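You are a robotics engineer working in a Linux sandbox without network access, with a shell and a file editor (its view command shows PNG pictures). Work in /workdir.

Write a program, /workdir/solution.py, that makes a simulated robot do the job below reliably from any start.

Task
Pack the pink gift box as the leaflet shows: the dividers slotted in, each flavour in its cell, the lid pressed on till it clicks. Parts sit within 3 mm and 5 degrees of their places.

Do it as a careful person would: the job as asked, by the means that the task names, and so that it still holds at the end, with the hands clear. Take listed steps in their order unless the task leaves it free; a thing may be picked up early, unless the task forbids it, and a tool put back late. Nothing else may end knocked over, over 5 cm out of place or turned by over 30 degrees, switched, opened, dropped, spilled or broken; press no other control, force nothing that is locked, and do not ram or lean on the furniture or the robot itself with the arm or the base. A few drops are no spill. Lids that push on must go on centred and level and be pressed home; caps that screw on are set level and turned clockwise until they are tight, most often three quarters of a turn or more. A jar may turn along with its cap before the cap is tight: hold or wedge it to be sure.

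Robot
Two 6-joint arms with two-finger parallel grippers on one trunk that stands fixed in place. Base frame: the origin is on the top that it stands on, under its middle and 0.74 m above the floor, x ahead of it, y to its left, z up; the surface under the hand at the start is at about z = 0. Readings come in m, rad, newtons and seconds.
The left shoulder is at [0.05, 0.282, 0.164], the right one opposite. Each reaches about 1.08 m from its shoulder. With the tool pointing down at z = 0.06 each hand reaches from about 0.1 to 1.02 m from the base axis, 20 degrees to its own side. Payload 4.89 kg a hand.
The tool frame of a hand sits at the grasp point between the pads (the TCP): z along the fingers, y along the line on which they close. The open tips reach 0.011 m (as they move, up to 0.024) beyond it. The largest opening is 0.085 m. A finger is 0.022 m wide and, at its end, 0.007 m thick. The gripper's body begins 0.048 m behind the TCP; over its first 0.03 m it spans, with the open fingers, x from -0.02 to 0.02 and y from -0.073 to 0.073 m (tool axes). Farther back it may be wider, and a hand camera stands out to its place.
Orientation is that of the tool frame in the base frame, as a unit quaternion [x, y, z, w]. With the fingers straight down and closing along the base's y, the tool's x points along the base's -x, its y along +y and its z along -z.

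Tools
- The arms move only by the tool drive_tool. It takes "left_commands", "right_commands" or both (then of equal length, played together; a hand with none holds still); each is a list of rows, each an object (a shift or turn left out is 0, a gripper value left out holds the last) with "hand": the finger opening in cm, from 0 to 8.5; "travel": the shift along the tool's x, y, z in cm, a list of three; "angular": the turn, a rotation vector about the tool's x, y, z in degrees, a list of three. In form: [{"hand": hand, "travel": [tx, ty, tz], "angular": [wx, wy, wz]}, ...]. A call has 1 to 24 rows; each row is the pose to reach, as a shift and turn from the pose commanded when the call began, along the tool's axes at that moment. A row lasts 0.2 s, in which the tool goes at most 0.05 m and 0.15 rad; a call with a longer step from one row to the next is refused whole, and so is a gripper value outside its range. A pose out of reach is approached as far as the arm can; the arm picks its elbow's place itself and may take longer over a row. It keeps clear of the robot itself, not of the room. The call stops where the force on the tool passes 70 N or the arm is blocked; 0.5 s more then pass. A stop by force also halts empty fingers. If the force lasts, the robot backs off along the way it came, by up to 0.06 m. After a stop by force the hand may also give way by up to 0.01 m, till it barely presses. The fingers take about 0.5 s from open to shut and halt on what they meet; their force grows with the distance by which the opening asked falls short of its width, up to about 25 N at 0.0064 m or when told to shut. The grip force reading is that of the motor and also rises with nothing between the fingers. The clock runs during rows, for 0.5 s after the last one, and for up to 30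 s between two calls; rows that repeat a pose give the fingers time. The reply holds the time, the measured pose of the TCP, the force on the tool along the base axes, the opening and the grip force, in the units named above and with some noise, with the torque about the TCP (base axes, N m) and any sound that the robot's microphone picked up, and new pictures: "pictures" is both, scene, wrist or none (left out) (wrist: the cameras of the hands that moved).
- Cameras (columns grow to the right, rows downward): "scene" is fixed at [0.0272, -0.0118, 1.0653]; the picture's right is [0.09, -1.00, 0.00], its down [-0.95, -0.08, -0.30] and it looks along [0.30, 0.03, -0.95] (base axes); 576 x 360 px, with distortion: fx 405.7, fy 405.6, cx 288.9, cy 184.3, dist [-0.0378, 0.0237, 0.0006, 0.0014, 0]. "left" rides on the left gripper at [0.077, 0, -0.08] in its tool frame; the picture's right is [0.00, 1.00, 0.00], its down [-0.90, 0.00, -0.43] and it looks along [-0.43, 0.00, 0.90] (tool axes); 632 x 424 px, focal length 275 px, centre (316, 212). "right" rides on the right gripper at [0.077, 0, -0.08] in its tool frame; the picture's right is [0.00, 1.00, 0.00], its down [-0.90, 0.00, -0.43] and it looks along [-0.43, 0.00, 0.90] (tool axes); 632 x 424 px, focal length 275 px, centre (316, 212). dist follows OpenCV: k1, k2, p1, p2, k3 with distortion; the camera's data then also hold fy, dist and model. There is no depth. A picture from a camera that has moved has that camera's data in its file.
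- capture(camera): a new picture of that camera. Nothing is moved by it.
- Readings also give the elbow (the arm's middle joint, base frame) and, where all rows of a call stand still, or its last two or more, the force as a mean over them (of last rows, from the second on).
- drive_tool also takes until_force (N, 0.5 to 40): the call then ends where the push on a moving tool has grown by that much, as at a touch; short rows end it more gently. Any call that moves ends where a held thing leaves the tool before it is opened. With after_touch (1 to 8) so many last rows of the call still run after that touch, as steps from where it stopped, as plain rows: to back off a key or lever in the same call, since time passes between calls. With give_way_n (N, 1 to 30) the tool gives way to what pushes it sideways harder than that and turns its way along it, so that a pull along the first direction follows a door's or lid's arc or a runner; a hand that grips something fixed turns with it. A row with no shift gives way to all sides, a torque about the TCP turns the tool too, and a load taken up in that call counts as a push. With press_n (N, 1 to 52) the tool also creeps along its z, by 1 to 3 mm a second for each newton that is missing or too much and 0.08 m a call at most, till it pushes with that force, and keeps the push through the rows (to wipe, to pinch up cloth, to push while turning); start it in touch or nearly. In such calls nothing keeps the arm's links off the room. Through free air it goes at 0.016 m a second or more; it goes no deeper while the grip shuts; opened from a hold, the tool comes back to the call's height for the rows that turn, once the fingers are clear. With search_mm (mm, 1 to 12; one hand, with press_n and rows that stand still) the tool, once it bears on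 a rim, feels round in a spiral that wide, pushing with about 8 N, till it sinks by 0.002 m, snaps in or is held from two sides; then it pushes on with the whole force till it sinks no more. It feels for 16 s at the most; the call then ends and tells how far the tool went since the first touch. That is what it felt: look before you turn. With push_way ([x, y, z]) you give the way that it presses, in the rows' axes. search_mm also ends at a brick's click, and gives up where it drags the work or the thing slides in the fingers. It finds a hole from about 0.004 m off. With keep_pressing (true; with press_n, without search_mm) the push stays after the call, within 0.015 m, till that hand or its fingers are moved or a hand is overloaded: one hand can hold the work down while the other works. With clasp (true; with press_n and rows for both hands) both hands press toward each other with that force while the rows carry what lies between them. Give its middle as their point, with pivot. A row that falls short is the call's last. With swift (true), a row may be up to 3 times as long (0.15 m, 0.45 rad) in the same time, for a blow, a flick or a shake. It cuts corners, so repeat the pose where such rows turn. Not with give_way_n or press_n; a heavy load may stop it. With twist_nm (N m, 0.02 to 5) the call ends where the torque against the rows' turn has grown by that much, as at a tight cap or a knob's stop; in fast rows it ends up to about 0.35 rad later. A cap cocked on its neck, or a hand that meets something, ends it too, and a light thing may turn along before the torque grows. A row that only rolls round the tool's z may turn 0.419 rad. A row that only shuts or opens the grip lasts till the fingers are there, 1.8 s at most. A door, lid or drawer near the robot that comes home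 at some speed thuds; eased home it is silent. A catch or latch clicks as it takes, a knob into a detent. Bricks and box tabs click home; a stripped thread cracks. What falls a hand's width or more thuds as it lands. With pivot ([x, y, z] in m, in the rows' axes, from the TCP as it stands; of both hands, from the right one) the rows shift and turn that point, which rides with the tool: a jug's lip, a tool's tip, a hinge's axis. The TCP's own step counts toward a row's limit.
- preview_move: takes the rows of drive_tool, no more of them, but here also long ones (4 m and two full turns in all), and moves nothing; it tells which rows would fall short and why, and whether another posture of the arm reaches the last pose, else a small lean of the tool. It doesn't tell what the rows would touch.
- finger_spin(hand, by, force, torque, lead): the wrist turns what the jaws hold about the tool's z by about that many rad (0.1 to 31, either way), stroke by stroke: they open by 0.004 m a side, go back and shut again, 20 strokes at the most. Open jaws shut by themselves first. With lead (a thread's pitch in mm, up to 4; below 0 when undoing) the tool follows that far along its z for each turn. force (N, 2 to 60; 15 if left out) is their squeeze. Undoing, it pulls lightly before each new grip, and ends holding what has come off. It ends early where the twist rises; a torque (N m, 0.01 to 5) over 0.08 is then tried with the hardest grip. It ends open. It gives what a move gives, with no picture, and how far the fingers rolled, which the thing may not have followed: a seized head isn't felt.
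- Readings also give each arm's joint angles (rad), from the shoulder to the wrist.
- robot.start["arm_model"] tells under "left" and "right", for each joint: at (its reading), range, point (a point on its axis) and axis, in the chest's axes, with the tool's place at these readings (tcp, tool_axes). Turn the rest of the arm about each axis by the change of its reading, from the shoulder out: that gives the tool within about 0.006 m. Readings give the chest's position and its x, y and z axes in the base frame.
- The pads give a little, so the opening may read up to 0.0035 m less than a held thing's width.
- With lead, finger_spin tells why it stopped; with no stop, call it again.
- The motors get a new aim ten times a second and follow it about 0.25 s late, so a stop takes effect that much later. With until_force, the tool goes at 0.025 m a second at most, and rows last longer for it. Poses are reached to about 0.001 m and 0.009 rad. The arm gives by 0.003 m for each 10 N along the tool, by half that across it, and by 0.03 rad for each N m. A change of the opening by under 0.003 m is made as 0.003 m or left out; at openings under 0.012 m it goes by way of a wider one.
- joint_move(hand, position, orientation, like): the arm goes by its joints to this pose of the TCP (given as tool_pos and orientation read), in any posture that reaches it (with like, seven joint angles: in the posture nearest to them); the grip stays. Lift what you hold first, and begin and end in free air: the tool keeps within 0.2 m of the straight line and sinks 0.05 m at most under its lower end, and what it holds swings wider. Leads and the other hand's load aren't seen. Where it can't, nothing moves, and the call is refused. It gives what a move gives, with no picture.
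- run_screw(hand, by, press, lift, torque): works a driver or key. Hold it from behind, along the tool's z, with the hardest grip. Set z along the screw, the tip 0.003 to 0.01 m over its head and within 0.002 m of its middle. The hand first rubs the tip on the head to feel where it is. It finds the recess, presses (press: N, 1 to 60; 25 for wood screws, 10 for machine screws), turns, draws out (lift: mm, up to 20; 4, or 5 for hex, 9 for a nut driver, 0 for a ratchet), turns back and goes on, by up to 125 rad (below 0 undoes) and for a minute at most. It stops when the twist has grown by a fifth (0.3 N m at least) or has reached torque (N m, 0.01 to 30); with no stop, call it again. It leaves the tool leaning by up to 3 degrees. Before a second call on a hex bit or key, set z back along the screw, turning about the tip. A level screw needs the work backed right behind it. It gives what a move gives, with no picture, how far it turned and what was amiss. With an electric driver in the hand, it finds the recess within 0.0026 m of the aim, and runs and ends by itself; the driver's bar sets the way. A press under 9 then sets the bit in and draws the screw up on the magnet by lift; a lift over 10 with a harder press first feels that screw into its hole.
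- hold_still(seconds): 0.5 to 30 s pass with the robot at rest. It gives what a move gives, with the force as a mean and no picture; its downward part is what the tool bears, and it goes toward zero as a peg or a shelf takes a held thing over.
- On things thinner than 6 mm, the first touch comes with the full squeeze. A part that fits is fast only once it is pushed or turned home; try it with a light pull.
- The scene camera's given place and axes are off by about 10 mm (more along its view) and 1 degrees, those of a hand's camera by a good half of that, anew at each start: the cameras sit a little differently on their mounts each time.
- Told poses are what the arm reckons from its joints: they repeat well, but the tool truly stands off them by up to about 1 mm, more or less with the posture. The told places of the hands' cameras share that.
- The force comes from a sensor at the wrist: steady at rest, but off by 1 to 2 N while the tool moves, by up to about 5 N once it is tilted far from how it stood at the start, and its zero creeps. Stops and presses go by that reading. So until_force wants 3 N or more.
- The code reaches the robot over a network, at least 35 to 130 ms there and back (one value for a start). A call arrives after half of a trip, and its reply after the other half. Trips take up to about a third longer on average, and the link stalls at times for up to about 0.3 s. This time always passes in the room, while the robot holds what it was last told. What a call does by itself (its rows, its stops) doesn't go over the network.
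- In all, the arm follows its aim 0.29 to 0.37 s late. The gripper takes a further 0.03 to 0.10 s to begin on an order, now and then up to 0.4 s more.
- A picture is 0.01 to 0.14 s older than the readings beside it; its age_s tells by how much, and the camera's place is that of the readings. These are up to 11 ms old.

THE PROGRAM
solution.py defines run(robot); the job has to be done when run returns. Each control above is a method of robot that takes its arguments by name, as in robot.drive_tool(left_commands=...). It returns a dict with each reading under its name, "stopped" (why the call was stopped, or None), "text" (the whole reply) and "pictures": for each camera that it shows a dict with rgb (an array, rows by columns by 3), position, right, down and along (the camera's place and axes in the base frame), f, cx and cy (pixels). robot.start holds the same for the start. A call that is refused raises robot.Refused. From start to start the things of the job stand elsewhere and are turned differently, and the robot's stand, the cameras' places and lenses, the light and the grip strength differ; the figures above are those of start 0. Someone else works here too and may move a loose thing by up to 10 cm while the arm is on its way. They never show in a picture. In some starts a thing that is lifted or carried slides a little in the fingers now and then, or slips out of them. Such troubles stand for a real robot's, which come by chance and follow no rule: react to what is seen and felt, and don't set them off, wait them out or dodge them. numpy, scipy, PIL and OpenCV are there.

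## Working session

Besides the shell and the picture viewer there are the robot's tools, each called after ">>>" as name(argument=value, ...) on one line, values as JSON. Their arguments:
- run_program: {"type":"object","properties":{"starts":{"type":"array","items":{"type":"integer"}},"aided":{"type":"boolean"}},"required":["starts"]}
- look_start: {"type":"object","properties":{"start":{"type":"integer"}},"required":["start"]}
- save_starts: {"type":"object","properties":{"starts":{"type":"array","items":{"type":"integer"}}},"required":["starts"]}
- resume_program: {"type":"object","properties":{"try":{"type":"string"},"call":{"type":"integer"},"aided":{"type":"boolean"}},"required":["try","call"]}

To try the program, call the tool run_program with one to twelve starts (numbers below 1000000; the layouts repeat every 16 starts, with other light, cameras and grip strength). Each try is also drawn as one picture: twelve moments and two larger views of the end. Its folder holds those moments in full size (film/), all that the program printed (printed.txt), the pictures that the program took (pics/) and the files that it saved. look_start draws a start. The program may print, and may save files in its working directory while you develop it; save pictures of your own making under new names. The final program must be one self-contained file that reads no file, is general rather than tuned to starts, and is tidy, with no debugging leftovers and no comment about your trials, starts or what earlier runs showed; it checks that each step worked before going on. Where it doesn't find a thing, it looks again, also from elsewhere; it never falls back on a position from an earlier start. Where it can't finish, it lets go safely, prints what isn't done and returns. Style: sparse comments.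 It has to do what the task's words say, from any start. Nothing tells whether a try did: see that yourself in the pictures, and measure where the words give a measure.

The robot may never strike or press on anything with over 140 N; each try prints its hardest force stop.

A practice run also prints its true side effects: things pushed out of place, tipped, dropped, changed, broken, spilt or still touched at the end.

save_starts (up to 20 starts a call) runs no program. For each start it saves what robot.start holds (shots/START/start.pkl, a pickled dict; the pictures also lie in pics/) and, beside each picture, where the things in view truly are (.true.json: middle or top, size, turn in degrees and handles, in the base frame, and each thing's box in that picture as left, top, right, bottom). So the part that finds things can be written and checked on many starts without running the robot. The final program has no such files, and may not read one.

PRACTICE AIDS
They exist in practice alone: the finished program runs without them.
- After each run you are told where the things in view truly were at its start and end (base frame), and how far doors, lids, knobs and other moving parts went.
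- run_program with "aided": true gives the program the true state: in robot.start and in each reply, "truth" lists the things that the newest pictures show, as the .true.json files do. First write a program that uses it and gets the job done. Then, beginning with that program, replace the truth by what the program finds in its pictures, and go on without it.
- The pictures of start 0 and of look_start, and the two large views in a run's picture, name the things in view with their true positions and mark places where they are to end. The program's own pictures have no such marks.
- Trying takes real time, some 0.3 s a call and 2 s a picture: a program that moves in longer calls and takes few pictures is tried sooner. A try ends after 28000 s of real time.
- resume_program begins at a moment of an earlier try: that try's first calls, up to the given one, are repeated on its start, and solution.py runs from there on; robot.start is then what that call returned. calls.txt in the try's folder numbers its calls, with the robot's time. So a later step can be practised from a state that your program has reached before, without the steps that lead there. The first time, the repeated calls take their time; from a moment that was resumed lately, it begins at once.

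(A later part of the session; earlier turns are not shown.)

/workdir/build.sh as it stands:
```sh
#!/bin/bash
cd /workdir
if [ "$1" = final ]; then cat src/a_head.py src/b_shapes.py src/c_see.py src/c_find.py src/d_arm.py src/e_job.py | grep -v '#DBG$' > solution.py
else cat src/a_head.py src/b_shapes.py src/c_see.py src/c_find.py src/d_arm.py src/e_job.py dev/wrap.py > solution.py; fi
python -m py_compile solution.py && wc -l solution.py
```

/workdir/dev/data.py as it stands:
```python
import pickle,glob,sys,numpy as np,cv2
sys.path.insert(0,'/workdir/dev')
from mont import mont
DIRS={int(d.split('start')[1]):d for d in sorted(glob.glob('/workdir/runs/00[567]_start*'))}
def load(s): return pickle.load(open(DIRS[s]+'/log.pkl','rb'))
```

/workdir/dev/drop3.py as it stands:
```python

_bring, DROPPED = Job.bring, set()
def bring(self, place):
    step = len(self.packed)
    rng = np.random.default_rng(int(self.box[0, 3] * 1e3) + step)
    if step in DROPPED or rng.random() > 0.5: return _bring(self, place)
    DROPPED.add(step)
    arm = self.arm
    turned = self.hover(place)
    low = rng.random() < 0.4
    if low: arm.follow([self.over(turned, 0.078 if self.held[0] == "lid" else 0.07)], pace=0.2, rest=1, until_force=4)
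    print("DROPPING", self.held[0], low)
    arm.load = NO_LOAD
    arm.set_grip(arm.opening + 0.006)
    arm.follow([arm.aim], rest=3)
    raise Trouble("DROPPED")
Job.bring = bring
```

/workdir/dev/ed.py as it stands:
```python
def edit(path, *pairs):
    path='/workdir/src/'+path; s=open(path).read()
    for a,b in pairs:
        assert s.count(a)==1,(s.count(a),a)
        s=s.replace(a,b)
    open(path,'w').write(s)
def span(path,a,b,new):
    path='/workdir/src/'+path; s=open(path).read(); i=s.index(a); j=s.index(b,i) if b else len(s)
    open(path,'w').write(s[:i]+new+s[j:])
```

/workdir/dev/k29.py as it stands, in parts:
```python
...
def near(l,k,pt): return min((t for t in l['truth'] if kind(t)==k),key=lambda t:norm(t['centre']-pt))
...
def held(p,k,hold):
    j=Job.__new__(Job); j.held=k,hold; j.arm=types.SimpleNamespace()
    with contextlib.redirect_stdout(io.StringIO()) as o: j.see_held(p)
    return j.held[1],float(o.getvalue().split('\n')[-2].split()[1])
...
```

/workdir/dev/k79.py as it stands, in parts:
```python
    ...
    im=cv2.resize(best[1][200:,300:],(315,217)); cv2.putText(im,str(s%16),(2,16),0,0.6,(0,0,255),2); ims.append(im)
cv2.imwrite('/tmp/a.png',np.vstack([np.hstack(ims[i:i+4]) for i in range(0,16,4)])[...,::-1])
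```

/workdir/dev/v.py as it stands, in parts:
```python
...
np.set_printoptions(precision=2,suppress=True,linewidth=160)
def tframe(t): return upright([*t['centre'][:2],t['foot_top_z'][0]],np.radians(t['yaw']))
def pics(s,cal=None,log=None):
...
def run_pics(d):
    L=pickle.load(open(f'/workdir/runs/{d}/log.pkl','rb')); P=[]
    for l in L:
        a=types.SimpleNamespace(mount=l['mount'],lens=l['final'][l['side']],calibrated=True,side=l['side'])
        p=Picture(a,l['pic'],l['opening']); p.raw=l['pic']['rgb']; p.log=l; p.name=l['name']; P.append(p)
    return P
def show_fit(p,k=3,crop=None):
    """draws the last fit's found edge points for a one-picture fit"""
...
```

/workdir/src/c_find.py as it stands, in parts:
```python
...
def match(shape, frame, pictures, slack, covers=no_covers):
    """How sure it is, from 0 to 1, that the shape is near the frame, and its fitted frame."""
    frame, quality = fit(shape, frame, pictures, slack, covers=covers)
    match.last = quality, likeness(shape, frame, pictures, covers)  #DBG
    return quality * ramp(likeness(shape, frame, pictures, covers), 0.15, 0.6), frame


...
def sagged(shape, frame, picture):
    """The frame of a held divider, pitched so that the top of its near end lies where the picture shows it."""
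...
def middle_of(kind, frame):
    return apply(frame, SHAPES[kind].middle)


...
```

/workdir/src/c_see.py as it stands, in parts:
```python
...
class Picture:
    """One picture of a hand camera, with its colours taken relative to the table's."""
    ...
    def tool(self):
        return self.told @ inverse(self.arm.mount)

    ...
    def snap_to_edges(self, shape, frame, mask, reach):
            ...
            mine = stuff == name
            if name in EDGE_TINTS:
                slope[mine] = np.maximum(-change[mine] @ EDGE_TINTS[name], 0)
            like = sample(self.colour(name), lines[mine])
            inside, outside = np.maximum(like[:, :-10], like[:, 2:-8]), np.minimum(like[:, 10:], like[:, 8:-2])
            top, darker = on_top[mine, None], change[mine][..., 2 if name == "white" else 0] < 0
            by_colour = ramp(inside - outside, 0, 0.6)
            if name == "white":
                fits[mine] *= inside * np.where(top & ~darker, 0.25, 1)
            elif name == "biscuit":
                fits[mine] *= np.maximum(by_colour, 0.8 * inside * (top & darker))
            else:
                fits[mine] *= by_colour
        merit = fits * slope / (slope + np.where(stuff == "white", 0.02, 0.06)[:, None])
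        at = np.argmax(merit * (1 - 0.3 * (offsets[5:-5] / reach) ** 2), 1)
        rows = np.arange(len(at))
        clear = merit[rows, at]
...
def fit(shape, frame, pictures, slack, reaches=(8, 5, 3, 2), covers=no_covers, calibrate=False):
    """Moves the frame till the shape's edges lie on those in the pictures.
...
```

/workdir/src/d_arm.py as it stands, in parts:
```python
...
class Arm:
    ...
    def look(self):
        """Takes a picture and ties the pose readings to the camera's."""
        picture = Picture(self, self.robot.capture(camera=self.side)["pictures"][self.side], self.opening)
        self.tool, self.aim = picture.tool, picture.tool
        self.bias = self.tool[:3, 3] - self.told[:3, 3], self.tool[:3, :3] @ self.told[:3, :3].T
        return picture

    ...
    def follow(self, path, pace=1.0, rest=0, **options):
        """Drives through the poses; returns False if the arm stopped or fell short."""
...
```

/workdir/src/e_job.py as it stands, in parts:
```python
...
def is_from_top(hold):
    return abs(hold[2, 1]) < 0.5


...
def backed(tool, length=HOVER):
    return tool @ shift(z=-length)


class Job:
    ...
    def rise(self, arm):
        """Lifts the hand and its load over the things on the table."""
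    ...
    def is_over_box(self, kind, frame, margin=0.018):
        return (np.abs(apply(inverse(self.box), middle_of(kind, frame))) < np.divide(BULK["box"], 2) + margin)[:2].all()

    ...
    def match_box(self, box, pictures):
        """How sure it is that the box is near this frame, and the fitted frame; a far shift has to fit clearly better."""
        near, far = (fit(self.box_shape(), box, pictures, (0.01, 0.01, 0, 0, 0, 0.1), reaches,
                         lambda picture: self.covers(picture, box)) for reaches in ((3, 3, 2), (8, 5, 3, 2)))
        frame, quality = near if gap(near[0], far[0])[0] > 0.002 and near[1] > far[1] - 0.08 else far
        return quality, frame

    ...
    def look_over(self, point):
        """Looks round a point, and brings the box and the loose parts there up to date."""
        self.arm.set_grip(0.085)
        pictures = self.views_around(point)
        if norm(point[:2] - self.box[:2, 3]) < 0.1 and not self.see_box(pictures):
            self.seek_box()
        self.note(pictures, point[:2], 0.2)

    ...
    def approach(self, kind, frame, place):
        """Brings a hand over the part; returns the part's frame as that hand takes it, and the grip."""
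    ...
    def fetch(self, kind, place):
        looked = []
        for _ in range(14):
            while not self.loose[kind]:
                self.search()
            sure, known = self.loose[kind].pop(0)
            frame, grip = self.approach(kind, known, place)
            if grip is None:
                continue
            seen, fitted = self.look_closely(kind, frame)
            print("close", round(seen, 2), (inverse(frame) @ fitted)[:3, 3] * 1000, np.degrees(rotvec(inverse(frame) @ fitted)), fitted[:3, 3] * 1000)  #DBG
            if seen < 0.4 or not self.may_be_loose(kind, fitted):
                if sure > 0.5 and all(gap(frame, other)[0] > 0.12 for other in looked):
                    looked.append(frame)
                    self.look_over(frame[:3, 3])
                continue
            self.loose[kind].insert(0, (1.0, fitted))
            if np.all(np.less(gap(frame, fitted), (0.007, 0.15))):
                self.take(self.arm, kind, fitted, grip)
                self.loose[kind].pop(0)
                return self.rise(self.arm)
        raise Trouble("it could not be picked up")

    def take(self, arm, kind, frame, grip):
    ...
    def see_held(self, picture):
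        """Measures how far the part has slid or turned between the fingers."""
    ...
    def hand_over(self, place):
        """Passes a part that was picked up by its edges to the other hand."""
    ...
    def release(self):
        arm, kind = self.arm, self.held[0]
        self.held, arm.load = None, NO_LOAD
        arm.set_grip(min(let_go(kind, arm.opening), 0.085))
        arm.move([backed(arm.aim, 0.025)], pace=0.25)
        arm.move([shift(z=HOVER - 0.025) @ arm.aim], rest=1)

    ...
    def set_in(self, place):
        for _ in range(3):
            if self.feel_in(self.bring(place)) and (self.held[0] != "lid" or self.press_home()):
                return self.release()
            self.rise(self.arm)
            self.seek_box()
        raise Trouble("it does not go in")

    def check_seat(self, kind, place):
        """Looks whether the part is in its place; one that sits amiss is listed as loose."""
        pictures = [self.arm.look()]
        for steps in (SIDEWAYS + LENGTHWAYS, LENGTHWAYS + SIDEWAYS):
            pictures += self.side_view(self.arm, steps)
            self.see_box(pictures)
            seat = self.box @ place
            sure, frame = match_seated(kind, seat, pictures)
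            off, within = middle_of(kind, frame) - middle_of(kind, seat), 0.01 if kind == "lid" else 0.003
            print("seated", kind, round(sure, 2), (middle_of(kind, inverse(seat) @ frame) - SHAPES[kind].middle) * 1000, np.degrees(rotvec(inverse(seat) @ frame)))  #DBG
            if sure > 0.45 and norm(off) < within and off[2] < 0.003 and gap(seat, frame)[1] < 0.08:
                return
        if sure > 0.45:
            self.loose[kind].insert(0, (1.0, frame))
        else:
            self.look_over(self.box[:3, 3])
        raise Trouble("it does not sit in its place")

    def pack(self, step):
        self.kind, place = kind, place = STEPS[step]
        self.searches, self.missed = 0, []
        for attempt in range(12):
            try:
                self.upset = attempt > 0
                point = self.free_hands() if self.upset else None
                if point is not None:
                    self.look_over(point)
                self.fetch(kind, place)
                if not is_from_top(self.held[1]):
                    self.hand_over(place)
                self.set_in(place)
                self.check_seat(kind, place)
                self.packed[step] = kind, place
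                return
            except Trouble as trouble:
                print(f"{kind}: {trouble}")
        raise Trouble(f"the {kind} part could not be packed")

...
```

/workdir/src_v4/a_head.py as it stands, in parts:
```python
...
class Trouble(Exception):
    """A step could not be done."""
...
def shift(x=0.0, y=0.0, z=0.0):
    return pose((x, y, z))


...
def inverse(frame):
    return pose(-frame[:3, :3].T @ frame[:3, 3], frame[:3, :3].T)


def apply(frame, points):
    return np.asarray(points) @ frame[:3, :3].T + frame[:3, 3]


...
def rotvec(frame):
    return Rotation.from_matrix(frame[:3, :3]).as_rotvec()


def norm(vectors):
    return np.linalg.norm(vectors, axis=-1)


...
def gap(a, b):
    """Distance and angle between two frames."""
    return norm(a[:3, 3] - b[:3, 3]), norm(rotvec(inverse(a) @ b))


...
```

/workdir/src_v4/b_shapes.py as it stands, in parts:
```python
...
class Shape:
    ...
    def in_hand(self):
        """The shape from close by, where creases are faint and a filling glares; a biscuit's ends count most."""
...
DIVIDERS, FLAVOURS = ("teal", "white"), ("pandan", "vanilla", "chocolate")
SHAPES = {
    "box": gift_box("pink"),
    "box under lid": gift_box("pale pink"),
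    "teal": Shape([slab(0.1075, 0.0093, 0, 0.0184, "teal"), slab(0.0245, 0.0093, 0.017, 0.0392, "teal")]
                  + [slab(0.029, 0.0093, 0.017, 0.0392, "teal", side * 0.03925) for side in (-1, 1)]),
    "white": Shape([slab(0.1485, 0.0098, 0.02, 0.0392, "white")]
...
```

```bash
cd /workdir/dev && cat > k83.py <<'E'
from v import *
K=pickle.load(open('/tmp/lidlooks.pkl','rb'))
for run,i,l,after in K:
    a=types.SimpleNamespace(mount=l['mount'],lens=l['final'][l['side']],calibrated=True,side=l['side'])
    p=Picture(a,l['pic'],l['opening']); p.raw=l['pic']['rgb']
    if (p.tool@l['held'][1])[2,3]>0.085: continue
    box=l['box']; cov=[apply(box@pl,SHAPES[k].corners) for k,pl in l['packed'].values() if k in FLAVOURS]+[apply(p.tool@l['held'][1],SHAPES['lid'].corners)]
    r=[]
    for reaches in ((3,3,2),(8,5,3,2)):
        f,q=fit(SHAPES['box under lid'],box,[p],(0.01,0.01,0,0,0,0.1),reaches,lambda _:cov)
        found,miss,clear,slopes,w=fit.last
        sd=np.sqrt(np.diag(np.linalg.inv(slopes.T*w@slopes+np.diag([1e4,1e4,100]))))
        r.append('%.2f %5.1f %5.1f n%d sd %.2f %.2f'%(q,*(1000*(inverse(box)@f)[:2,3]),len(clear),*(1000*sd[:2])))
        if run=='035_start4': 
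            im=show_fit(p); cv2.imwrite('/tmp/b%d.png'%reaches[0],im[...,::-1]) if im is not None else print('none')
    print('%-12s'%run,' | '.join(r))
E
sed -n '/def show_fit/,$p' v.py | head -16; python k83.py
```

```text
def show_fit(p,k=3,crop=None):
    """draws the last fit's found edge points for a one-picture fit"""
    im=cv2.resize(p.raw,None,fx=k,fy=k,interpolation=cv2.INTER_CUBIC)
    found,r,clear=fit.last[:3]; pts,px,nm,_=found[0]
    P=lambda q:tuple((((q+0.5)*k-0.5)*16).round().astype(int))
    for q,n,e,c in zip(px,nm,r,clear):
        cv2.circle(im,P(q+e*n),20,(0,0,255),-1,cv2.LINE_AA,4)
        if c>0.15: cv2.circle(im,P(q),16,(0,255,0) if c>0.4 else (255,255,0),-1,cv2.LINE_AA,4)
    return im[crop[2]*k:crop[3]*k,crop[0]*k:crop[1]*k] if crop else im
023_start33  0.90   0.0  -0.0 n229 sd 0.16 0.14 | 0.90   0.0  -0.0 n229 sd 0.16 0.14
023_start36  0.84  -0.1  -0.2 n233 sd 0.40 0.14 | 0.90   3.8  -0.2 n229 sd 0.31 0.14
023_start38  0.95   0.2  -0.2 n242 sd 0.14 0.15 | 0.95   0.3  -0.2 n242 sd 0.14 0.15
023_start39  0.98  -0.1   0.0 n235 sd 0.20 0.13 | 0.98  -0.1   0.0 n235 sd 0.20 0.13
024_start48  0.93  -0.1  -0.0 n221 sd 0.22 0.13 | 0.93  -2.2  -0.0 n216 sd 0.20 0.13
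024_start49  0.87   0.3   0.0 n233 sd 0.17 0.18 | 0.87   0.3   0.0 n233 sd 0.17 0.18
024_start50  0.98  -0.3  -0.4 n240 sd 0.11 0.13 | 0.98  -0.3  -0.4 n240 sd 0.11 0.13
024_start51  0.96  -0.1  -0.2 n203 sd 0.16 0.20 | 0.96  -0.1  -0.2 n203 sd 0.16 0.20
024_start52  0.88  -0.1  -0.2 n227 sd 0.29 0.17 | 0.88  -0.1  -0.2 n227 sd 0.29 0.16
024_start53  1.00  -0.2   0.0 n230 sd 0.17 0.14 | 1.00  -0.2   0.0 n230 sd 0.17 0.14
024_start54  0.96   0.3  -0.0 n233 sd 0.19 0.14 | 0.96   0.3  -0.0 n233 sd 0.19 0.14
024_start55  1.00  -0.3  -0.1 n239 sd 0.13 0.12 | 1.00  -0.3  -0.1 n239 sd 0.13 0.12
024_start56  0.89   0.3  -0.5 n216 sd 0.19 0.21 | 0.89   0.3  -0.5 n216 sd 0.19 0.21
024_start57  0.93  -0.1   0.1 n207 sd 0.21 0.14 | 0.93  -0.1   0.1 n207 sd 0.21 0.14
024_start58  0.63   0.2   0.2 n199 sd 0.25 0.15 | 0.67  -3.4   0.2 n196 sd 0.17 0.15
024_start59  0.74   0.4  -0.5 n224 sd 0.29 0.17 | 0.74   0.4  -0.5 n224 sd 0.29 0.17
025_start60  0.98   0.2   0.2 n189 sd 0.18 0.17 | 0.98   0.2   0.2 n189 sd 0.18 0.17
025_start61  0.98  -0.1   0.0 n214 sd 0.16 0.14 | 0.98  -0.1   0.0 n214 sd 0.16 0.14
025_start62  0.94  -0.2  -0.2 n188 sd 0.23 0.18 | 0.94  -0.1  -0.2 n188 sd 0.23 0.18
025_start63  0.93   0.2   0.3 n229 sd 0.18 0.13 | 0.93   0.2   0.3 n229 sd 0.18 0.13
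034_start0   0.96   0.0   0.1 n233 sd 0.17 0.11 | 0.96   0.0   0.1 n233 sd 0.17 0.11
034_start76  0.94  -0.2   0.1 n198 sd 0.16 0.15 | 0.94  -0.2   0.1 n198 sd 0.16 0.15
034_start92  0.93   0.3   0.3 n220 sd 0.19 0.15 | 0.93   0.3   0.3 n220 sd 0.19 0.15
034_start95  0.98   0.4  -0.3 n200 sd 0.15 0.15 | 0.99   0.4  -0.3 n200 sd 0.15 0.15
035_start15  0.87  -0.4  -0.1 n172 sd 0.27 0.17 | 0.87  -0.4  -0.2 n172 sd 0.27 0.17
035_start2   0.88   0.4   0.5 n179 sd 0.11 0.14 | 0.88   0.4   0.5 n179 sd 0.11 0.14
035_start4   0.81  -0.9   0.6 n227 sd 0.47 0.17 | 0.91   2.9   0.6 n221 sd 0.20 0.18
035_start7   0.99   0.1  -0.3 n206 sd 0.13 0.14 | 0.99   0.1  -0.3 n206 sd 0.13 0.14
```

```bash
cd /workdir/dev && cat > e3.py <<'E'
from ed import *
edit('e_job.py',
('''        frame, quality = near if gap(near[0], far[0])[0] > 0.002 and near[1] > far[1] - 0.08 else far
''','''        margin = 0.16 if self.kind == "lid" else 0.08
        frame, quality = near if gap(near[0], far[0])[0] > 0.002 and near[1] > far[1] - margin else far
'''),
('''                return self.rise(self.arm)
        raise Trouble("it could not be picked up")
''','''                return self.lift_out() if self.is_over_box(kind, fitted, -0.01) else self.rise(self.arm)
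        raise Trouble("it could not be picked up")

    def lift_out(self):
        """Lifts the held part out of the box; if the box comes up with it, both are put back."""
        arm, start = self.arm, self.arm.aim
        self.rise(arm)
        stayed = self.match_box(self.box, [arm.look()])[0]  #DBG
        print("stayed", stayed)  #DBG
        if len(self.missed) < 3 and self.match_box(self.box, [arm.look()])[0] < 0.3:
            arm.follow([backed(start, 0.025), start], pace=0.1, until_force=4)
            self.release()
            self.missed.append((start[:3, 3], 0.0))
            self.look_over(self.box[:3, 3])
            raise Trouble("the box did not stay behind")
'''),
('''    def check_seat(self, kind, place):
        """Looks whether the part is in its place; one that sits amiss is listed as loose."""
''','''    def check_seat(self, kind, place, within):
        """Looks whether the part is in its place; one that sits amiss is listed as loose."""
'''),
('''            off, within = middle_of(kind, frame) - middle_of(kind, seat), 0.01 if kind == "lid" else 0.003
''','''            off = middle_of(kind, frame) - middle_of(kind, seat)
'''),
('''    def pack(self, step):
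''','''    def fell_home(self, kind, place):
        """Whether the part seems to have dropped into its place; a hand is then brought over it to check."""
        seat, found = self.box @ place, self.loose[kind]
        if kind == "lid" or not found or norm(middle_of(kind, found[0][1]) - middle_of(kind, seat)) > 0.008:
            return False
        if self.approach(kind, seat, place)[1] is None:
            return False
        del found[0]
        return True

    def pack(self, step):
'''),
('''                self.fetch(kind, place)
                if not is_from_top(self.held[1]):
                    self.hand_over(place)
                self.set_in(place)
                self.check_seat(kind, place)
''','''                if point is not None and self.fell_home(kind, place):
                    self.check_seat(kind, place, 0.002)
                else:
                    self.fetch(kind, place)
                    if not is_from_top(self.held[1]):
                        self.hand_over(place)
                    self.set_in(place)
                    self.check_seat(kind, place, 0.01 if kind == "lid" else 0.003)
'''))
E
python e3.py && cd ..; sed -n '/== white/,/== pandan/p' runs/035_start7/out.txt | cut -c1-150 | grep -v "^noted [lpvc]" | awk 'NR<28 || (NR>68 && NR<112)'
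```

```text
== white
plan white left 2.65 0.0 0.0318 [ 390.39 -145.88    0.85]
[27/131] [28/134] close 0.99 [-0.17 -0.29 -0.58] [-0.27 -0.21  0.27] [ 390.3  -146.21    0.27]
gripped 0.0101 20.8 [-0.3   0.35  0.32]
[29/143] held 0.81 [ 5.79  1.88 -2.23] [-0.02 -5.06 -0.01]
held 0.82 [3.53 0.54 3.93] [ -1.92 -18.39  -0.6 ]
box 1.0 [0.47 0.3 ] 0.1
[30/149] held 0.78 [-7.49 -0.23 -4.28] [-0.   -0.01 -0.27]
held 0.79 [-7.55 -0.12 -4.13] [ 0.21  0.18 -0.29]
box 0.99 [-0.16 -0.04] 0.04
white: it cannot be set in with this grip
[31/163] [32/166] [33/169] box 0.98 [ 0.12 -0.25] -0.08
noted white [(0.93, [0.335, -0.299, 0.009], ''), (0.92, [0.341, -0.015, 0.0], ''), (0.5, [0.402, -0.015, 0.005], 'lying'), (0.5, [0.052, -0.671, 0.005
plan white left 2.65 0.0 0.0318 [ 335.12 -298.84    8.6 ]
[34/174] [35/177] close 0.9 [ 1.64 -0.66 -1.82] [-0.78 -0.38  0.06] [ 335.82 -297.23    6.77]
gripped 0.0101 20.7 [0.05 0.67 0.52]
[36/186] held 0.78 [ 5.95  1.42 -2.64] [ 0.   -5.06 -0.56]
held 0.85 [ 1.08  0.66 -7.66] [-1.3   1.9   0.08]
box 1.0 [0.1  0.44] 0.09
[37/192] held 0.83 [ 0.07  0.12 -0.55] [-0.    0.    0.05]
held 0.87 [ 0.07 -1.12  2.04] [-1.36  0.53  0.13]
box 0.99 [0.07 0.1 ] 0.0
[38/194] held 0.61 [-6.93 -0.51  4.32] [ 0.02 -3.87 -0.35]
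held 0.89 [-0.33 -1.34  1.15] [-1.67  0.07  0.02]
box 1.0 [-0.35 -0.3 ] -0.1
   in 32.0 [ 0.19  0.   32.93] [ 0.12  0.04 -0.05] [-1.5  -0.31  2.14] False
   in 27.9 [ 1.17 -0.35 31.52] [ 0.11  0.05 -0.2 ] [0.1 0.6 0.2] False
   in 28.4 [ 1.78 -0.11 33.67] [-0.08 -0.23  0.28] [-0.1  1.1  0.2] False
   in 28.7 [ 0.55  1.39 33.05] [-0.05  0.34 -0.23] [0.  0.5 0.5] False
   in 28.4 [ 1.27 -1.08 33.47] [-0.08 -0.23  0.28] [0.3 0.6 0.5] False
   in 28.5 [ 1.37 -0.82 33.32] [ 0.06  0.15 -0.55] [ 0.   0.8 -0.6] False
   in 28.4 [ 3.92 -0.01 32.73] [0.08 0.14 0.02] [-0.1  0.7  1.3] False
   in 28.4 [-1.75  0.01 33.35] [-0.02  0.08  0.02] [0.2 0.6 0.5] False
[44/306] [45/309] [46/312] sought box 0.9978625777170518 [ 0.21 -0.08]
[47/316] held 0.79 [ 0.28 -0.13  0.57] [-0.    0.04 -0.09]
held 0.82 [ 0.09 -0.05  0.41] [ 0.07  0.6  -0.03]
box 1.0 [-0.18  0.41] -0.0
[48/318] held 0.81 [-5.94  0.62 -6.27] [0.05 7.32 0.73]
held 0.93 [10.86 -0.34  6.57] [  0.64 -14.3   -1.55]
box 1.0 [ 0.05 -0.13] -0.03
[49/324] held 0.84 [ 0.13  0.14 -0.05] [-0.    0.03  0.11]
held 0.71 [ 1.18 -0.24 -4.64] [-0.41  0.69 -0.42]
box 0.99 [-0.15  0.2 ] 0.07
[50/326] held 0.83 [-0.18  0.11  0.78] [-0.    0.02  0.2 ]
held 0.68 [ 1.2  -0.71 -5.56] [-0.38  1.02 -0.96]
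box 0.99 [ 0.17 -0.36] -0.03
   in 32.0 [ 0.41 -0.08 36.07] [ 0.15  0.03 -0.1 ] [ 0.2 -0.3  0.1] False
   in -10.9 [ 1.32  0.41 -4.97] [0.08 0.12 0.32] [-0.3  0.2  0.3] False
[51/343] [52/346] box 0.97 [-0.81  0.58] 0.14
seated white 1.05 [ 0.95 -0.2  -0.  ] [ 0.06 -0.03  0.03]
== white
plan white left 2.65 0.0 0.0318 [341.47 -14.62   0.4 ]
[53/351] [54/354] close 0.94 [ 0.29 -0.98 -0.11] [-1.34 -0.36  0.02] [342.45 -14.33   0.26]
gripped 0.0101 20.7 [-0.33  0.57 -0.14]
[55/363] held 0.81 [ 7.38  1.48 -3.33] [ 0.02 -5.04 -0.5 ]
held 0.81 [0.6  1.61 7.09] [  0.46 -13.66  -0.51]
box 1.0 [0.   0.09] -0.03
[56/369] held 0.82 [-6.91 -0.25  2.18] [ 0.02 -3.86 -0.34]
held 0.79 [ 0.59 -0.8  -8.27] [-2.23  0.81  0.07]
box 1.0 [-0.01 -0.18] -0.02
white: it cannot be set in with this grip
[57/388] [58/391] [59/394] box 0.97 [ 0.49 -0.28] -0.01
noted white [(0.87, [0.366, 0.043, 0.002], ''), (0.5, [0.366, -0.27, 0.035], 'lying'), (0.5, [0.36, -0.289, 0.004], ''), (0.5, [0.301, -0.171, 0.006],
plan white left 2.65 0.0 0.0318 [366.44  43.47   2.5 ]
[60/399] [61/402] close 0.98 [ 1.29  0.32 -2.08] [-0.25 -0.55  0.23] [367.11  44.61   0.41]
gripped 0.0101 21.0 [-0.06  0.23 -0.27]
DROPPING white False
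white: DROPPED
[62/416] [63/419] [64/422] box 0.98 [ 0.12 -0.  ] -0.08
noted white [(0.81, [0.223, -0.07, 0.004], ''), (0.5, [0.401, -0.257, 0.053], 'lying'), (0.5, [0.36, -0.289, 0.004], ''), (0.5, [0.052, -0.671, 0.005]
```

```bash
cd /workdir/dev && cat > k84.py <<'E'
from v import *
import sys
P=run_pics(sys.argv[1]); ims=[]
for i in map(int,sys.argv[2:]):
    p=P[i]; k,h=p.log['held']; fr=p.tool@h
    t=min([t for t in p.log['truth'] if 'white' in t['name']],key=lambda t:norm(t['centre']-fr[:3,3]))
    print(i,'prior',middle_of(k,fr)*1000,np.degrees(np.arcsin(fr[2,0])).round(1),'truth',np.multiply(t['centre'],1000),t.get('tilt'),t['yaw'],t['foot_top_z'],'tool',p.tool[:3,3]*1000,p.tool[:3,2], 'hold',inverse(h)[:3,3]*1000)
    f,q=fit(SHAPES[k].in_hand(),fr,[p],(0.001,0.001,0.004,0,0.006,0.01))
    im=show_fit(p,3,(216,416,130,424)); cv2.putText(im,str(i),(2,16),0,0.6,(0,0,255),2); ims.append(cv2.resize(im,None,fx=0.6,fy=0.6,interpolation=cv2.INTER_AREA))
while len(ims)%4: ims.append(ims[0]*0)
cv2.imwrite('/tmp/a.png',np.vstack([np.hstack(ims[i:i+4]) for i in range(0,len(ims),4)])[...,::-1])
E
python k84.py 035_start7 29 30 36 37 38 47 48 55
```

```text
29 prior [186.78 -86.9  154.21] 0.0 truth [187. -87. 155.] 0 118.0 [0.134, 0.175] tool [177.39 -68.87 175.03] [-0.  0. -1.] hold [-20.32  -0.    40.43]
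30 prior [186.95 -87.32 154.9 ] -0.0 truth [184. -85. 158.] 5 118.0 [0.132, 0.184] tool [174.63 -68.7  180.1 ] [-0.04  0.08 -1.  ] hold [-22.25  -1.9   44.8 ]
36 prior [186.38 -87.44 154.98] -0.2 truth [186. -88. 157.] 1 118.0 [0.136, 0.177] tool [176.84 -69.6  176.24] [ 0.    0.01 -1.  ] hold [-20.3   -0.    40.78]
37 prior [186.89 -87.72 155.22] 0.1 truth [184. -85. 160.] 5 118.0 [0.133, 0.187] tool [175.11 -68.65 181.14] [-0.04  0.08 -1.  ] hold [-22.31  -1.65  45.57]
38 prior [187.87 -87.91  79.05] 0.0 truth [184. -85.  85.] 5 119.0 [0.058, 0.111] tool [175.8  -68.97 105.55] [-0.05  0.08 -1.  ] hold [-22.38  -1.75  46.11]
47 prior [188.05 -87.29 153.81] 0.0 truth [185. -84. 156.] 6 119.0 [0.128, 0.184] tool [176.01 -68.35 177.2 ] [-0.01  0.09 -1.  ] hold [-22.37  -1.53  43.  ]
48 prior [189.42 -86.98  79.98] -0.0 truth [187. -84.  81.] 6 119.0 [0.053, 0.11] tool [177.34 -67.74 102.8 ] [-0.01  0.09 -1.  ] hold [-22.68  -1.44  42.42]
55 prior [219.39 -69.9  154.15] -0.4 truth [220. -71. 154.] 1 118.0 [0.134, 0.175] tool [209.47 -51.63 174.77] [-0.    0.01 -1.  ] hold [-20.94  -0.    40.07]
```

View /tmp/a.png

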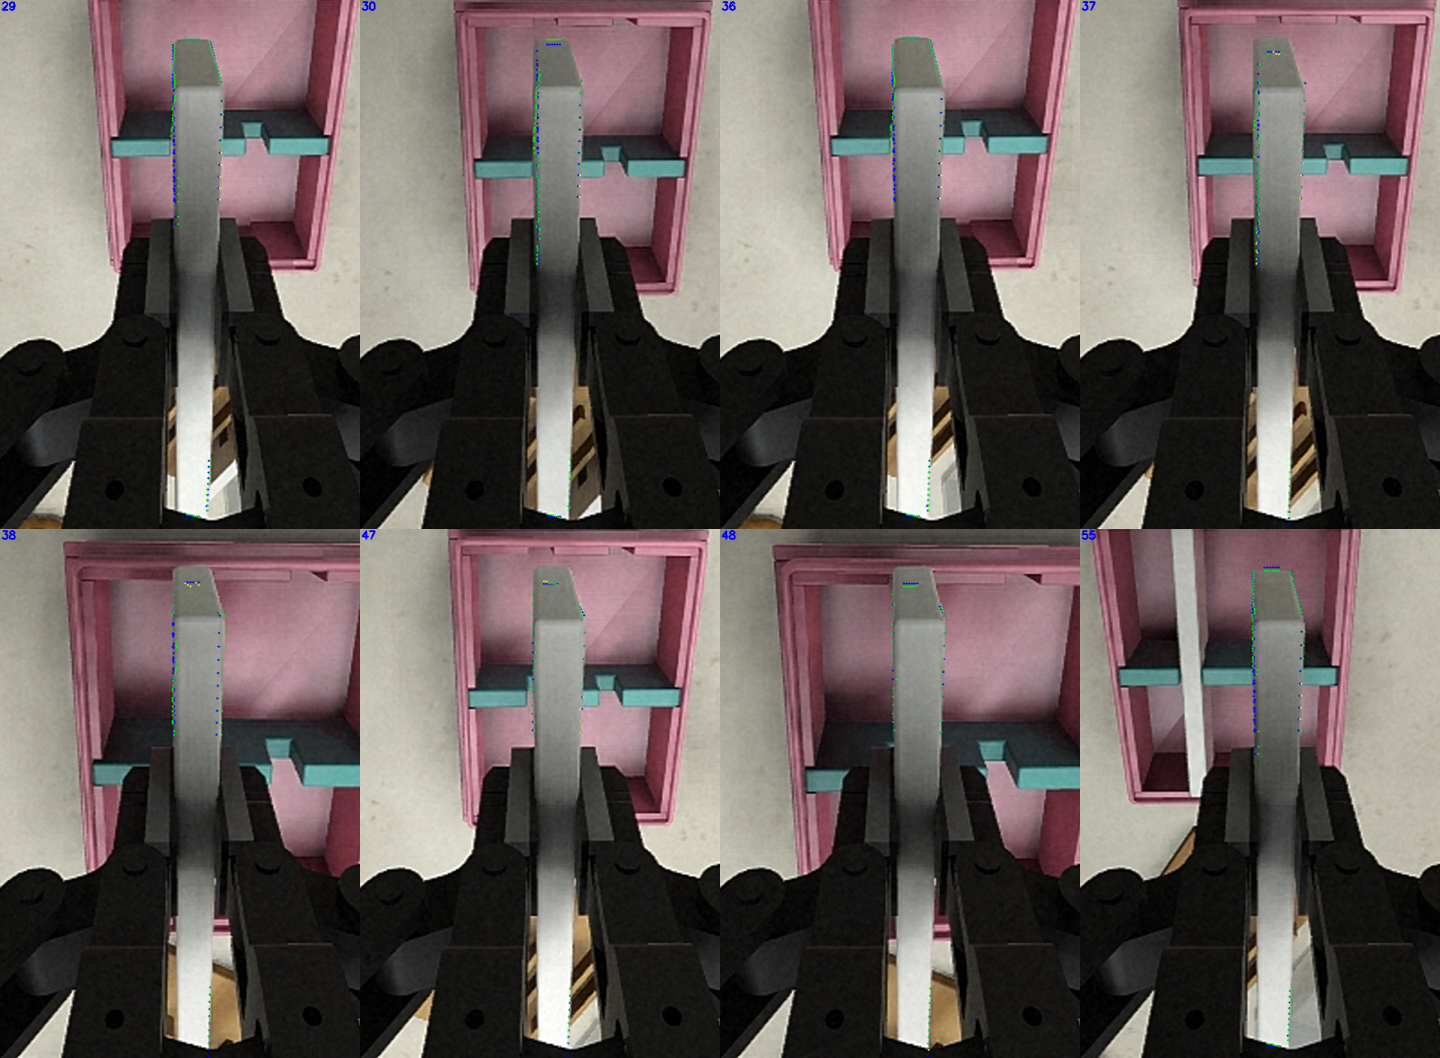

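```bash
cd /workdir/dev && grep -h "calibrated" ../runs/035_start7/out.txt ../runs/016_start7/out.txt | cut -c1-200; grep -h -A1 "held" ../runs/016_start7/out.txt | grep held | head -8 | cut -c1-120; cat > k85.py <<'E'
from v import *
import sys
P=run_pics(sys.argv[1]); ims=[]
for i in map(int,sys.argv[2:]):
    p=P[i]; k,h=p.log['held']; sh=SHAPES[k].in_hand()
    slack=(0.001,0.001,0.004,0,0.006,0.01)
    for x in (0,0.007,-0.007):
      for z in (0,0.007):
        st=p.tool@shift(x,0,z)@h
        s,f=match(sh,st,[p],slack); ch=inverse(p.tool@h)@f; q=match.last
        g=sagged(sh,f,p)
        print(i,x,z,round(float(s),2),np.round(q,2),(ch[:3,3]*1000).round(2),np.degrees(rotvec(ch)).round(2),'sag',np.round(sagged.last,3))
    s,f=match(sh,p.tool@h,[p],slack)
    im=show_fit(p,6,(276,356,140,330)); ims.append(im)
    ims.append(cv2.resize(p.raw[140:330,276:356],None,fx=6,fy=6,interpolation=cv2.INTER_NEAREST))
cv2.imwrite('/tmp/a.png',np.hstack(ims)[...,::-1])
E
python k85.py 035_start7 29
```

```text
[4/19] [5/22] [6/25] [7/28] calibrated left [ -4.34  -3.28 -11.99] [-0.37  0.5   0.42] [1. 1. 1. 1.]
[12/47] [13/50] [14/53] [15/56] calibrated right [0.13 1.37 7.08] [0.17 0.05 0.21] [1. 1. 1. 1.]
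[4/19] [5/22] [6/25] [7/28] calibrated left [ -4.11  -3.05 -11.91] [-0.34  0.47  0.42] [1. 1. 1. 1.]
[12/47] [13/50] [14/53] [15/56] calibrated right [0.04 1.28 7.08] [0.15 0.07 0.21] [1.   1.   1.   0.98]
[18/77] held 0.95 [-0.15  0.57 -0.2 ] [-0.   -0.02 -0.25]
[19/79] held 0.99 [-0.05  0.08  0.05] [0.   0.02 0.07]
[24/113] held 0.82 [ 0.74  1.24 -2.88] [-0.    0.04  0.25]
[25/115] held 0.84 [-0.07  0.05 -0.02] [0.   0.02 0.07]
[30/159] held 0.79 [ 0.04  1.09 -3.1 ] [-0.    0.07  0.04]
[31/161] held 0.91 [-0.13  0.1   1.89] [-0.    0.01  0.1 ]
[36/197] held 0.87 [ 2.84  1.13 -2.5 ] [ 0.   -0.07  0.12]
[37/199] held 0.78 [-0.54  0.11  0.59] [-0.    0.02  0.02]
29 0 0 0.64 [0.64 0.98] [ 1.09  0.89 -3.44] [0.   0.1  0.02] sag [0.29 0.  ]
29 0 0.007 0.63 [0.63 0.98] [ 1.22  0.93 -3.96] [-0.    0.05  0.05] sag [0.29 0.  ]
29 0.007 0 0.52 [0.52 0.91] [-7.05  0.69  0.33] [ 0.    0.02 -0.13] sag [0.07 0.16]
29 0.007 0.007 0.72 [0.72 0.89] [-7.04  1.91 -8.56] [ 0.   -0.01  0.02] sag [ 0.04 -0.08]
29 -0.007 0 0.83 [0.83 0.98] [ 6.03  1.67 -6.09] [-0.    0.   -0.26] sag [ 0.23 -0.09]
29 -0.007 0.007 0.82 [0.82 0.98] [ 6.16  1.72 -6.68] [ 0.   -0.05 -0.22] sag [ 0.26 -0.09]
```

View /tmp/a.png

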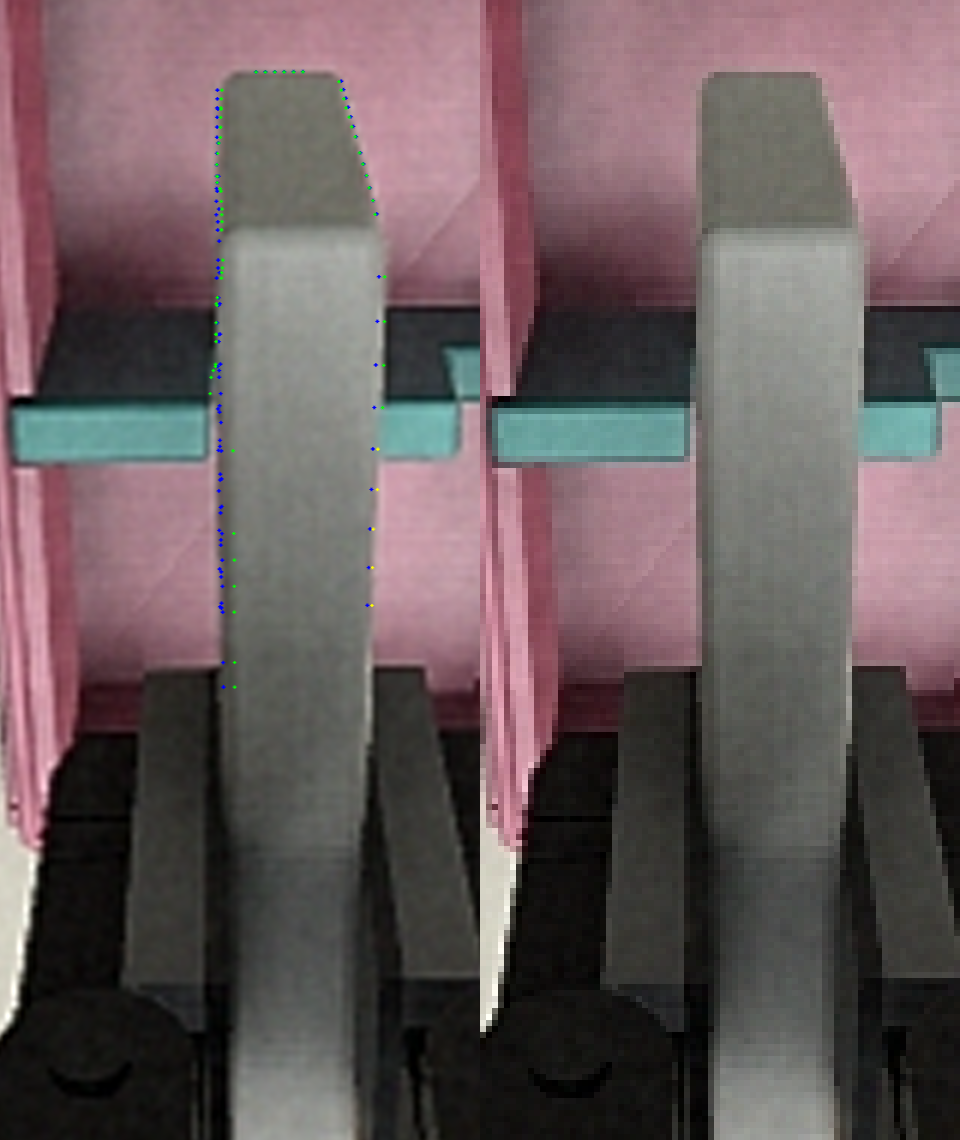

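```bash
cd /workdir/dev && cat > k86.py <<'E'
from v import *
import gc
keep=[]
for d in sorted(glob.glob('/workdir/runs/0[123][0-9]_*/log.pkl')):
    run=os.path.basename(d[:-8])
    if int(run[:3])<16: continue
    L=pickle.load(open(d,'rb'))
    for i,l in enumerate(L):
        if l['name']=='bring' and l['held'] and l['held'][0] in DIVIDERS and l['truth']:
            keep.append((run,i,dict(pic=l['pic'],opening=l['opening'],mount=l['mount'],lens=l['final'][l['side']],side=l['side'],held=l['held'],truth=[t for t in l['truth'] if l['held'][0] in t['name']])))
    del L; gc.collect()
print(len(keep)); pickle.dump(keep,open('/tmp/heldlooks.pkl','wb'))
E
python k86.py; cat > k87.py <<'E'
from v import *
import sys,io,contextlib
K=pickle.load(open('/tmp/heldlooks.pkl','rb'))
R=[]
for run,i,l in K:
    if l['held'][0]!=sys.argv[2] or not l['truth']: continue
    a=types.SimpleNamespace(mount=l['mount'],lens=l['lens'],calibrated=True,side=l['side'])
    p=Picture(a,l['pic'],l['opening']); k,h=l['held']
    j=Job.__new__(Job); j.held=l['held']; j.arm=a
    buf=io.StringIO()
    with contextlib.redirect_stdout(buf):
        try: j.see_held(p)
        except Trouble: print('held 0 FAIL')
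    s=[float(x.split()[1]) for x in buf.getvalue().splitlines()]
    row=[]
    for hh in (h,j.held[1]):
        fr=p.tool@hh; t=min(l['truth'],key=lambda t:norm(t['centre']-middle_of(k,fr)))
        e=fr[:3,:3].T@(middle_of(k,fr)-t['centre'])*1000
        row+=[*e,np.degrees(np.arccos(min(1,fr[2,2])))-t['tilt']]
    R.append((run,i,s,row))
pickle.dump(R,open(sys.argv[1],'wb'))
E
cp ../src/c_see.py /tmp/c_see_old.py; time python k87.py /tmp/h_old.pkl white
```

```text
340
real	0m49.256s
user	0m49.225s
sys	0m0.233s
```

```bash
cd /workdir/dev && python - <<'E'
from ed import *
edit('c_see.py',('''fits[mine] *= inside * np.where(top & ~darker, 0.25, 1)''','''fits[mine] *= inside * np.where(top & ~darker & bool(shape.creased), 0.25, 1)'''))
E
python k87.py /tmp/h_new.pkl white; cat > k88.py <<'E'
import pickle,sys,numpy as np
A=[pickle.load(open(f,'rb')) for f in sys.argv[1:]]
for R in A:
    E=np.array([r[3] for r in R]); s=np.array([r[2][0] for r in R])
    print(len(R),'sure pct',np.percentile(s,[2,10,50]),'wide',sum(len(r[2])>1 for r in R),'| prior mean abs',np.abs(E[:,:4]).mean(0).round(2),'| post',np.abs(E[:,4:]).mean(0).round(2),'bad',((np.abs(E[:,4:])>(2.5,2.5,3,2)).any(1)).sum())
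for rows in zip(*A):
    if any((np.abs(r[3][4:])>(2.5,2.5,3,2)).any() for r in rows):
        print('%-12s %3d'%rows[0][:2],'prior %5.1f %5.1f %5.1f %5.1f'%tuple(rows[0][3][:4]),*['| %-12s %5.1f %5.1f %5.1f %5.1f'%(' '.join(map(str,r[2])),*r[3][4:]) for r in rows])
E
python k88.py /tmp/h_old.pkl /tmp/h_new.pkl
```

```text
231 sure pct [0.658 0.83  0.96 ] wide 30 | prior mean abs [0.79 0.79 1.59 0.99] | post [0.86 0.74 1.32 0.66] bad 27
231 sure pct [0.734 0.91  0.98 ] wide 10 | prior mean abs [0.79 0.79 1.59 0.99] | post [0.73 0.71 1.22 0.56] bad 26
016_start7    24 prior   0.0  -0.3  -1.1  -0.4 | 0.83 0.85      0.8   1.0  -4.2  -0.4 | 0.9            0.8   1.0  -4.1  -0.4
016_start7    25 prior   0.8   1.6  -4.0   0.2 | 0.84 0.85      0.8   1.7  -4.1   0.2 | 0.87           0.8   1.7  -4.0   0.2
016_start7    30 prior  -0.2   0.4  -0.3   0.3 | 0.79 0.93     -0.1   1.5  -3.7   0.3 | 0.89          -0.1   1.5  -3.6   0.3
020_start1    86 prior  -2.8   5.8  16.6 -23.9 | 0.6 0.94      -0.1  -1.2   4.0  -1.3 | 0.54 0.93     -0.1  -1.2   4.0  -1.3
020_start1    87 prior  -2.7   6.8  17.0 -23.9 | 0.6 0.85      14.7   7.0  21.3  12.8 | 0.67 0.86      5.1   7.7  -1.2  -9.3
024_start51   25 prior  -0.4   1.9   2.3   0.2 | 0.97          -0.4   1.8   1.9   0.2 | 1.0           -0.6   1.8   3.2   0.2
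024_start51   33 prior   0.1   0.9   2.7  -0.7 | 0.96          -0.1   1.0   3.7  -0.7 | 0.98          -0.1   1.0   3.7  -0.7
025_start62   49 prior  -0.7   0.1   1.3  -0.9 | 0.87          -1.1   1.7   3.8   0.6 | 0.95          -1.1   1.7   3.7   0.6
025_start62   53 prior  -1.8   1.2   3.5  -0.8 | 0.82 0.86     -1.7   1.1   3.2  -0.8 | 0.88          -1.8   1.1   3.2  -0.8
025_start62   54 prior  -1.7   1.3   3.7  -0.7 | 0.95          -1.6   1.4   3.8  -0.6 | 0.96          -1.6   1.3   3.8  -0.7
030_start10  117 prior   2.4   0.5   1.7  -2.8 | 0.9            2.8   0.2   2.2  -2.8 | 0.9            2.8   0.2   2.2  -2.8
031_start10   28 prior   0.4   0.8  -0.6   0.1 | 0.99           0.7   0.5  -3.3   0.1 | 0.99           0.7   0.5  -3.3   0.1
034_start92   30 prior  -0.4   1.9   0.4  -0.6 | 0.92          -0.6   1.3  -0.1  -0.6 | 0.97          -0.1   2.1  -3.1  -0.6
035_start15   34 prior   1.9  -0.9  -1.0  -0.9 | 0.67 0.98      6.8   0.8   9.3   9.2 | 0.68 0.98      6.8   0.8   9.3   9.2
035_start7    29 prior  -0.2  -0.1  -0.8   0.1 | 0.81 0.82      3.6   1.7  -3.4   5.1 | 0.83 0.9       0.9   0.5  -4.2   0.1
035_start7    30 prior   3.4   1.5  -3.1  -4.5 | 0.78 0.79     -4.1   1.2  -7.4  -4.5 | 0.93           0.6   0.7  -2.7   1.1
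035_start7    36 prior  -0.3   0.6  -2.0  -0.6 | 0.78 0.85      3.5   2.0  -5.1   3.9 | 0.85           0.3   1.5  -4.8  -0.6
035_start7    37 prior   3.7   1.3  -4.8  -4.8 | 0.83 0.87      3.8   1.4  -5.3  -4.8 | 0.94           0.4   0.9  -3.1   1.1
035_start7    38 prior   4.4   2.1  -6.0  -4.8 | 0.61 0.89      4.1   1.4  -4.8  -3.1 | 0.47 0.89      4.1   1.4  -4.7  -3.1
035_start7    42 prior   3.4   1.6  -4.1  -5.7 | 0.84 0.78      3.8   1.4  -2.5  -5.7 | 0.88           3.8   1.4  -2.4  -5.7
035_start7    43 prior   4.6   0.5  -2.3  -5.8 | 0.95           4.4   0.4  -2.0  -5.8 | 0.96           4.3   0.4  -1.9  -5.8
035_start7    47 prior   4.3   1.1  -2.2  -5.9 | 0.79 0.82      4.6   1.0  -1.6  -5.9 | 0.86           4.6   1.0  -1.7  -5.9
035_start7    48 prior   3.8   0.7  -1.0  -5.9 | 0.81 0.93      1.3   1.3  -7.4   1.3 | 0.84 0.94      1.3   1.3  -7.3   1.3
035_start7    49 prior   0.9   1.1  -7.2  -1.7 | 0.84 0.71      1.0   1.3  -7.2  -1.7 | 0.9            1.0   1.3  -7.2  -1.7
035_start7    50 prior   1.5   1.4  -7.8  -1.8 | 0.83 0.68      1.4   1.5  -7.0  -1.8 | 0.84 0.77      1.3   1.5  -6.9  -1.8
035_start7    55 prior  -1.3  -0.0   0.1  -0.6 | 0.81 0.81      4.1   1.5  -3.6   3.6 | 0.99          -0.6   1.1  -1.6   1.2
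035_start7    56 prior   5.1   2.0  -3.5  -4.7 | 0.82 0.79     -3.2   1.7  -1.2  -0.9 | 0.93           0.7   1.6  -2.7   0.6
035_start7    67 prior  -0.1   0.4  -0.4   0.2 | 0.39 0.95      1.3   2.1  -9.4   1.9 | 0.94          -0.4   1.4  -3.1   0.2
035_start7    68 prior   2.2   2.2  -9.3  -1.7 | 0.78 0.71      2.1   2.3  -8.6  -1.7 | 0.77 0.77      2.2   2.3  -9.0  -1.7
```

```bash
cd /workdir && cat >> dev/drop3.py <<'E'
_fell = Job.fell_home
Job.fell_home = lambda self, kind, place: abs(self.box[0, 3] - 0.281) + abs(self.box[1, 3] - 0.006) > 0.01 and _fell(self, kind, place)
E
./build.sh && cat dev/drop3.py >> solution.py
```

```text
1812 solution.py
```

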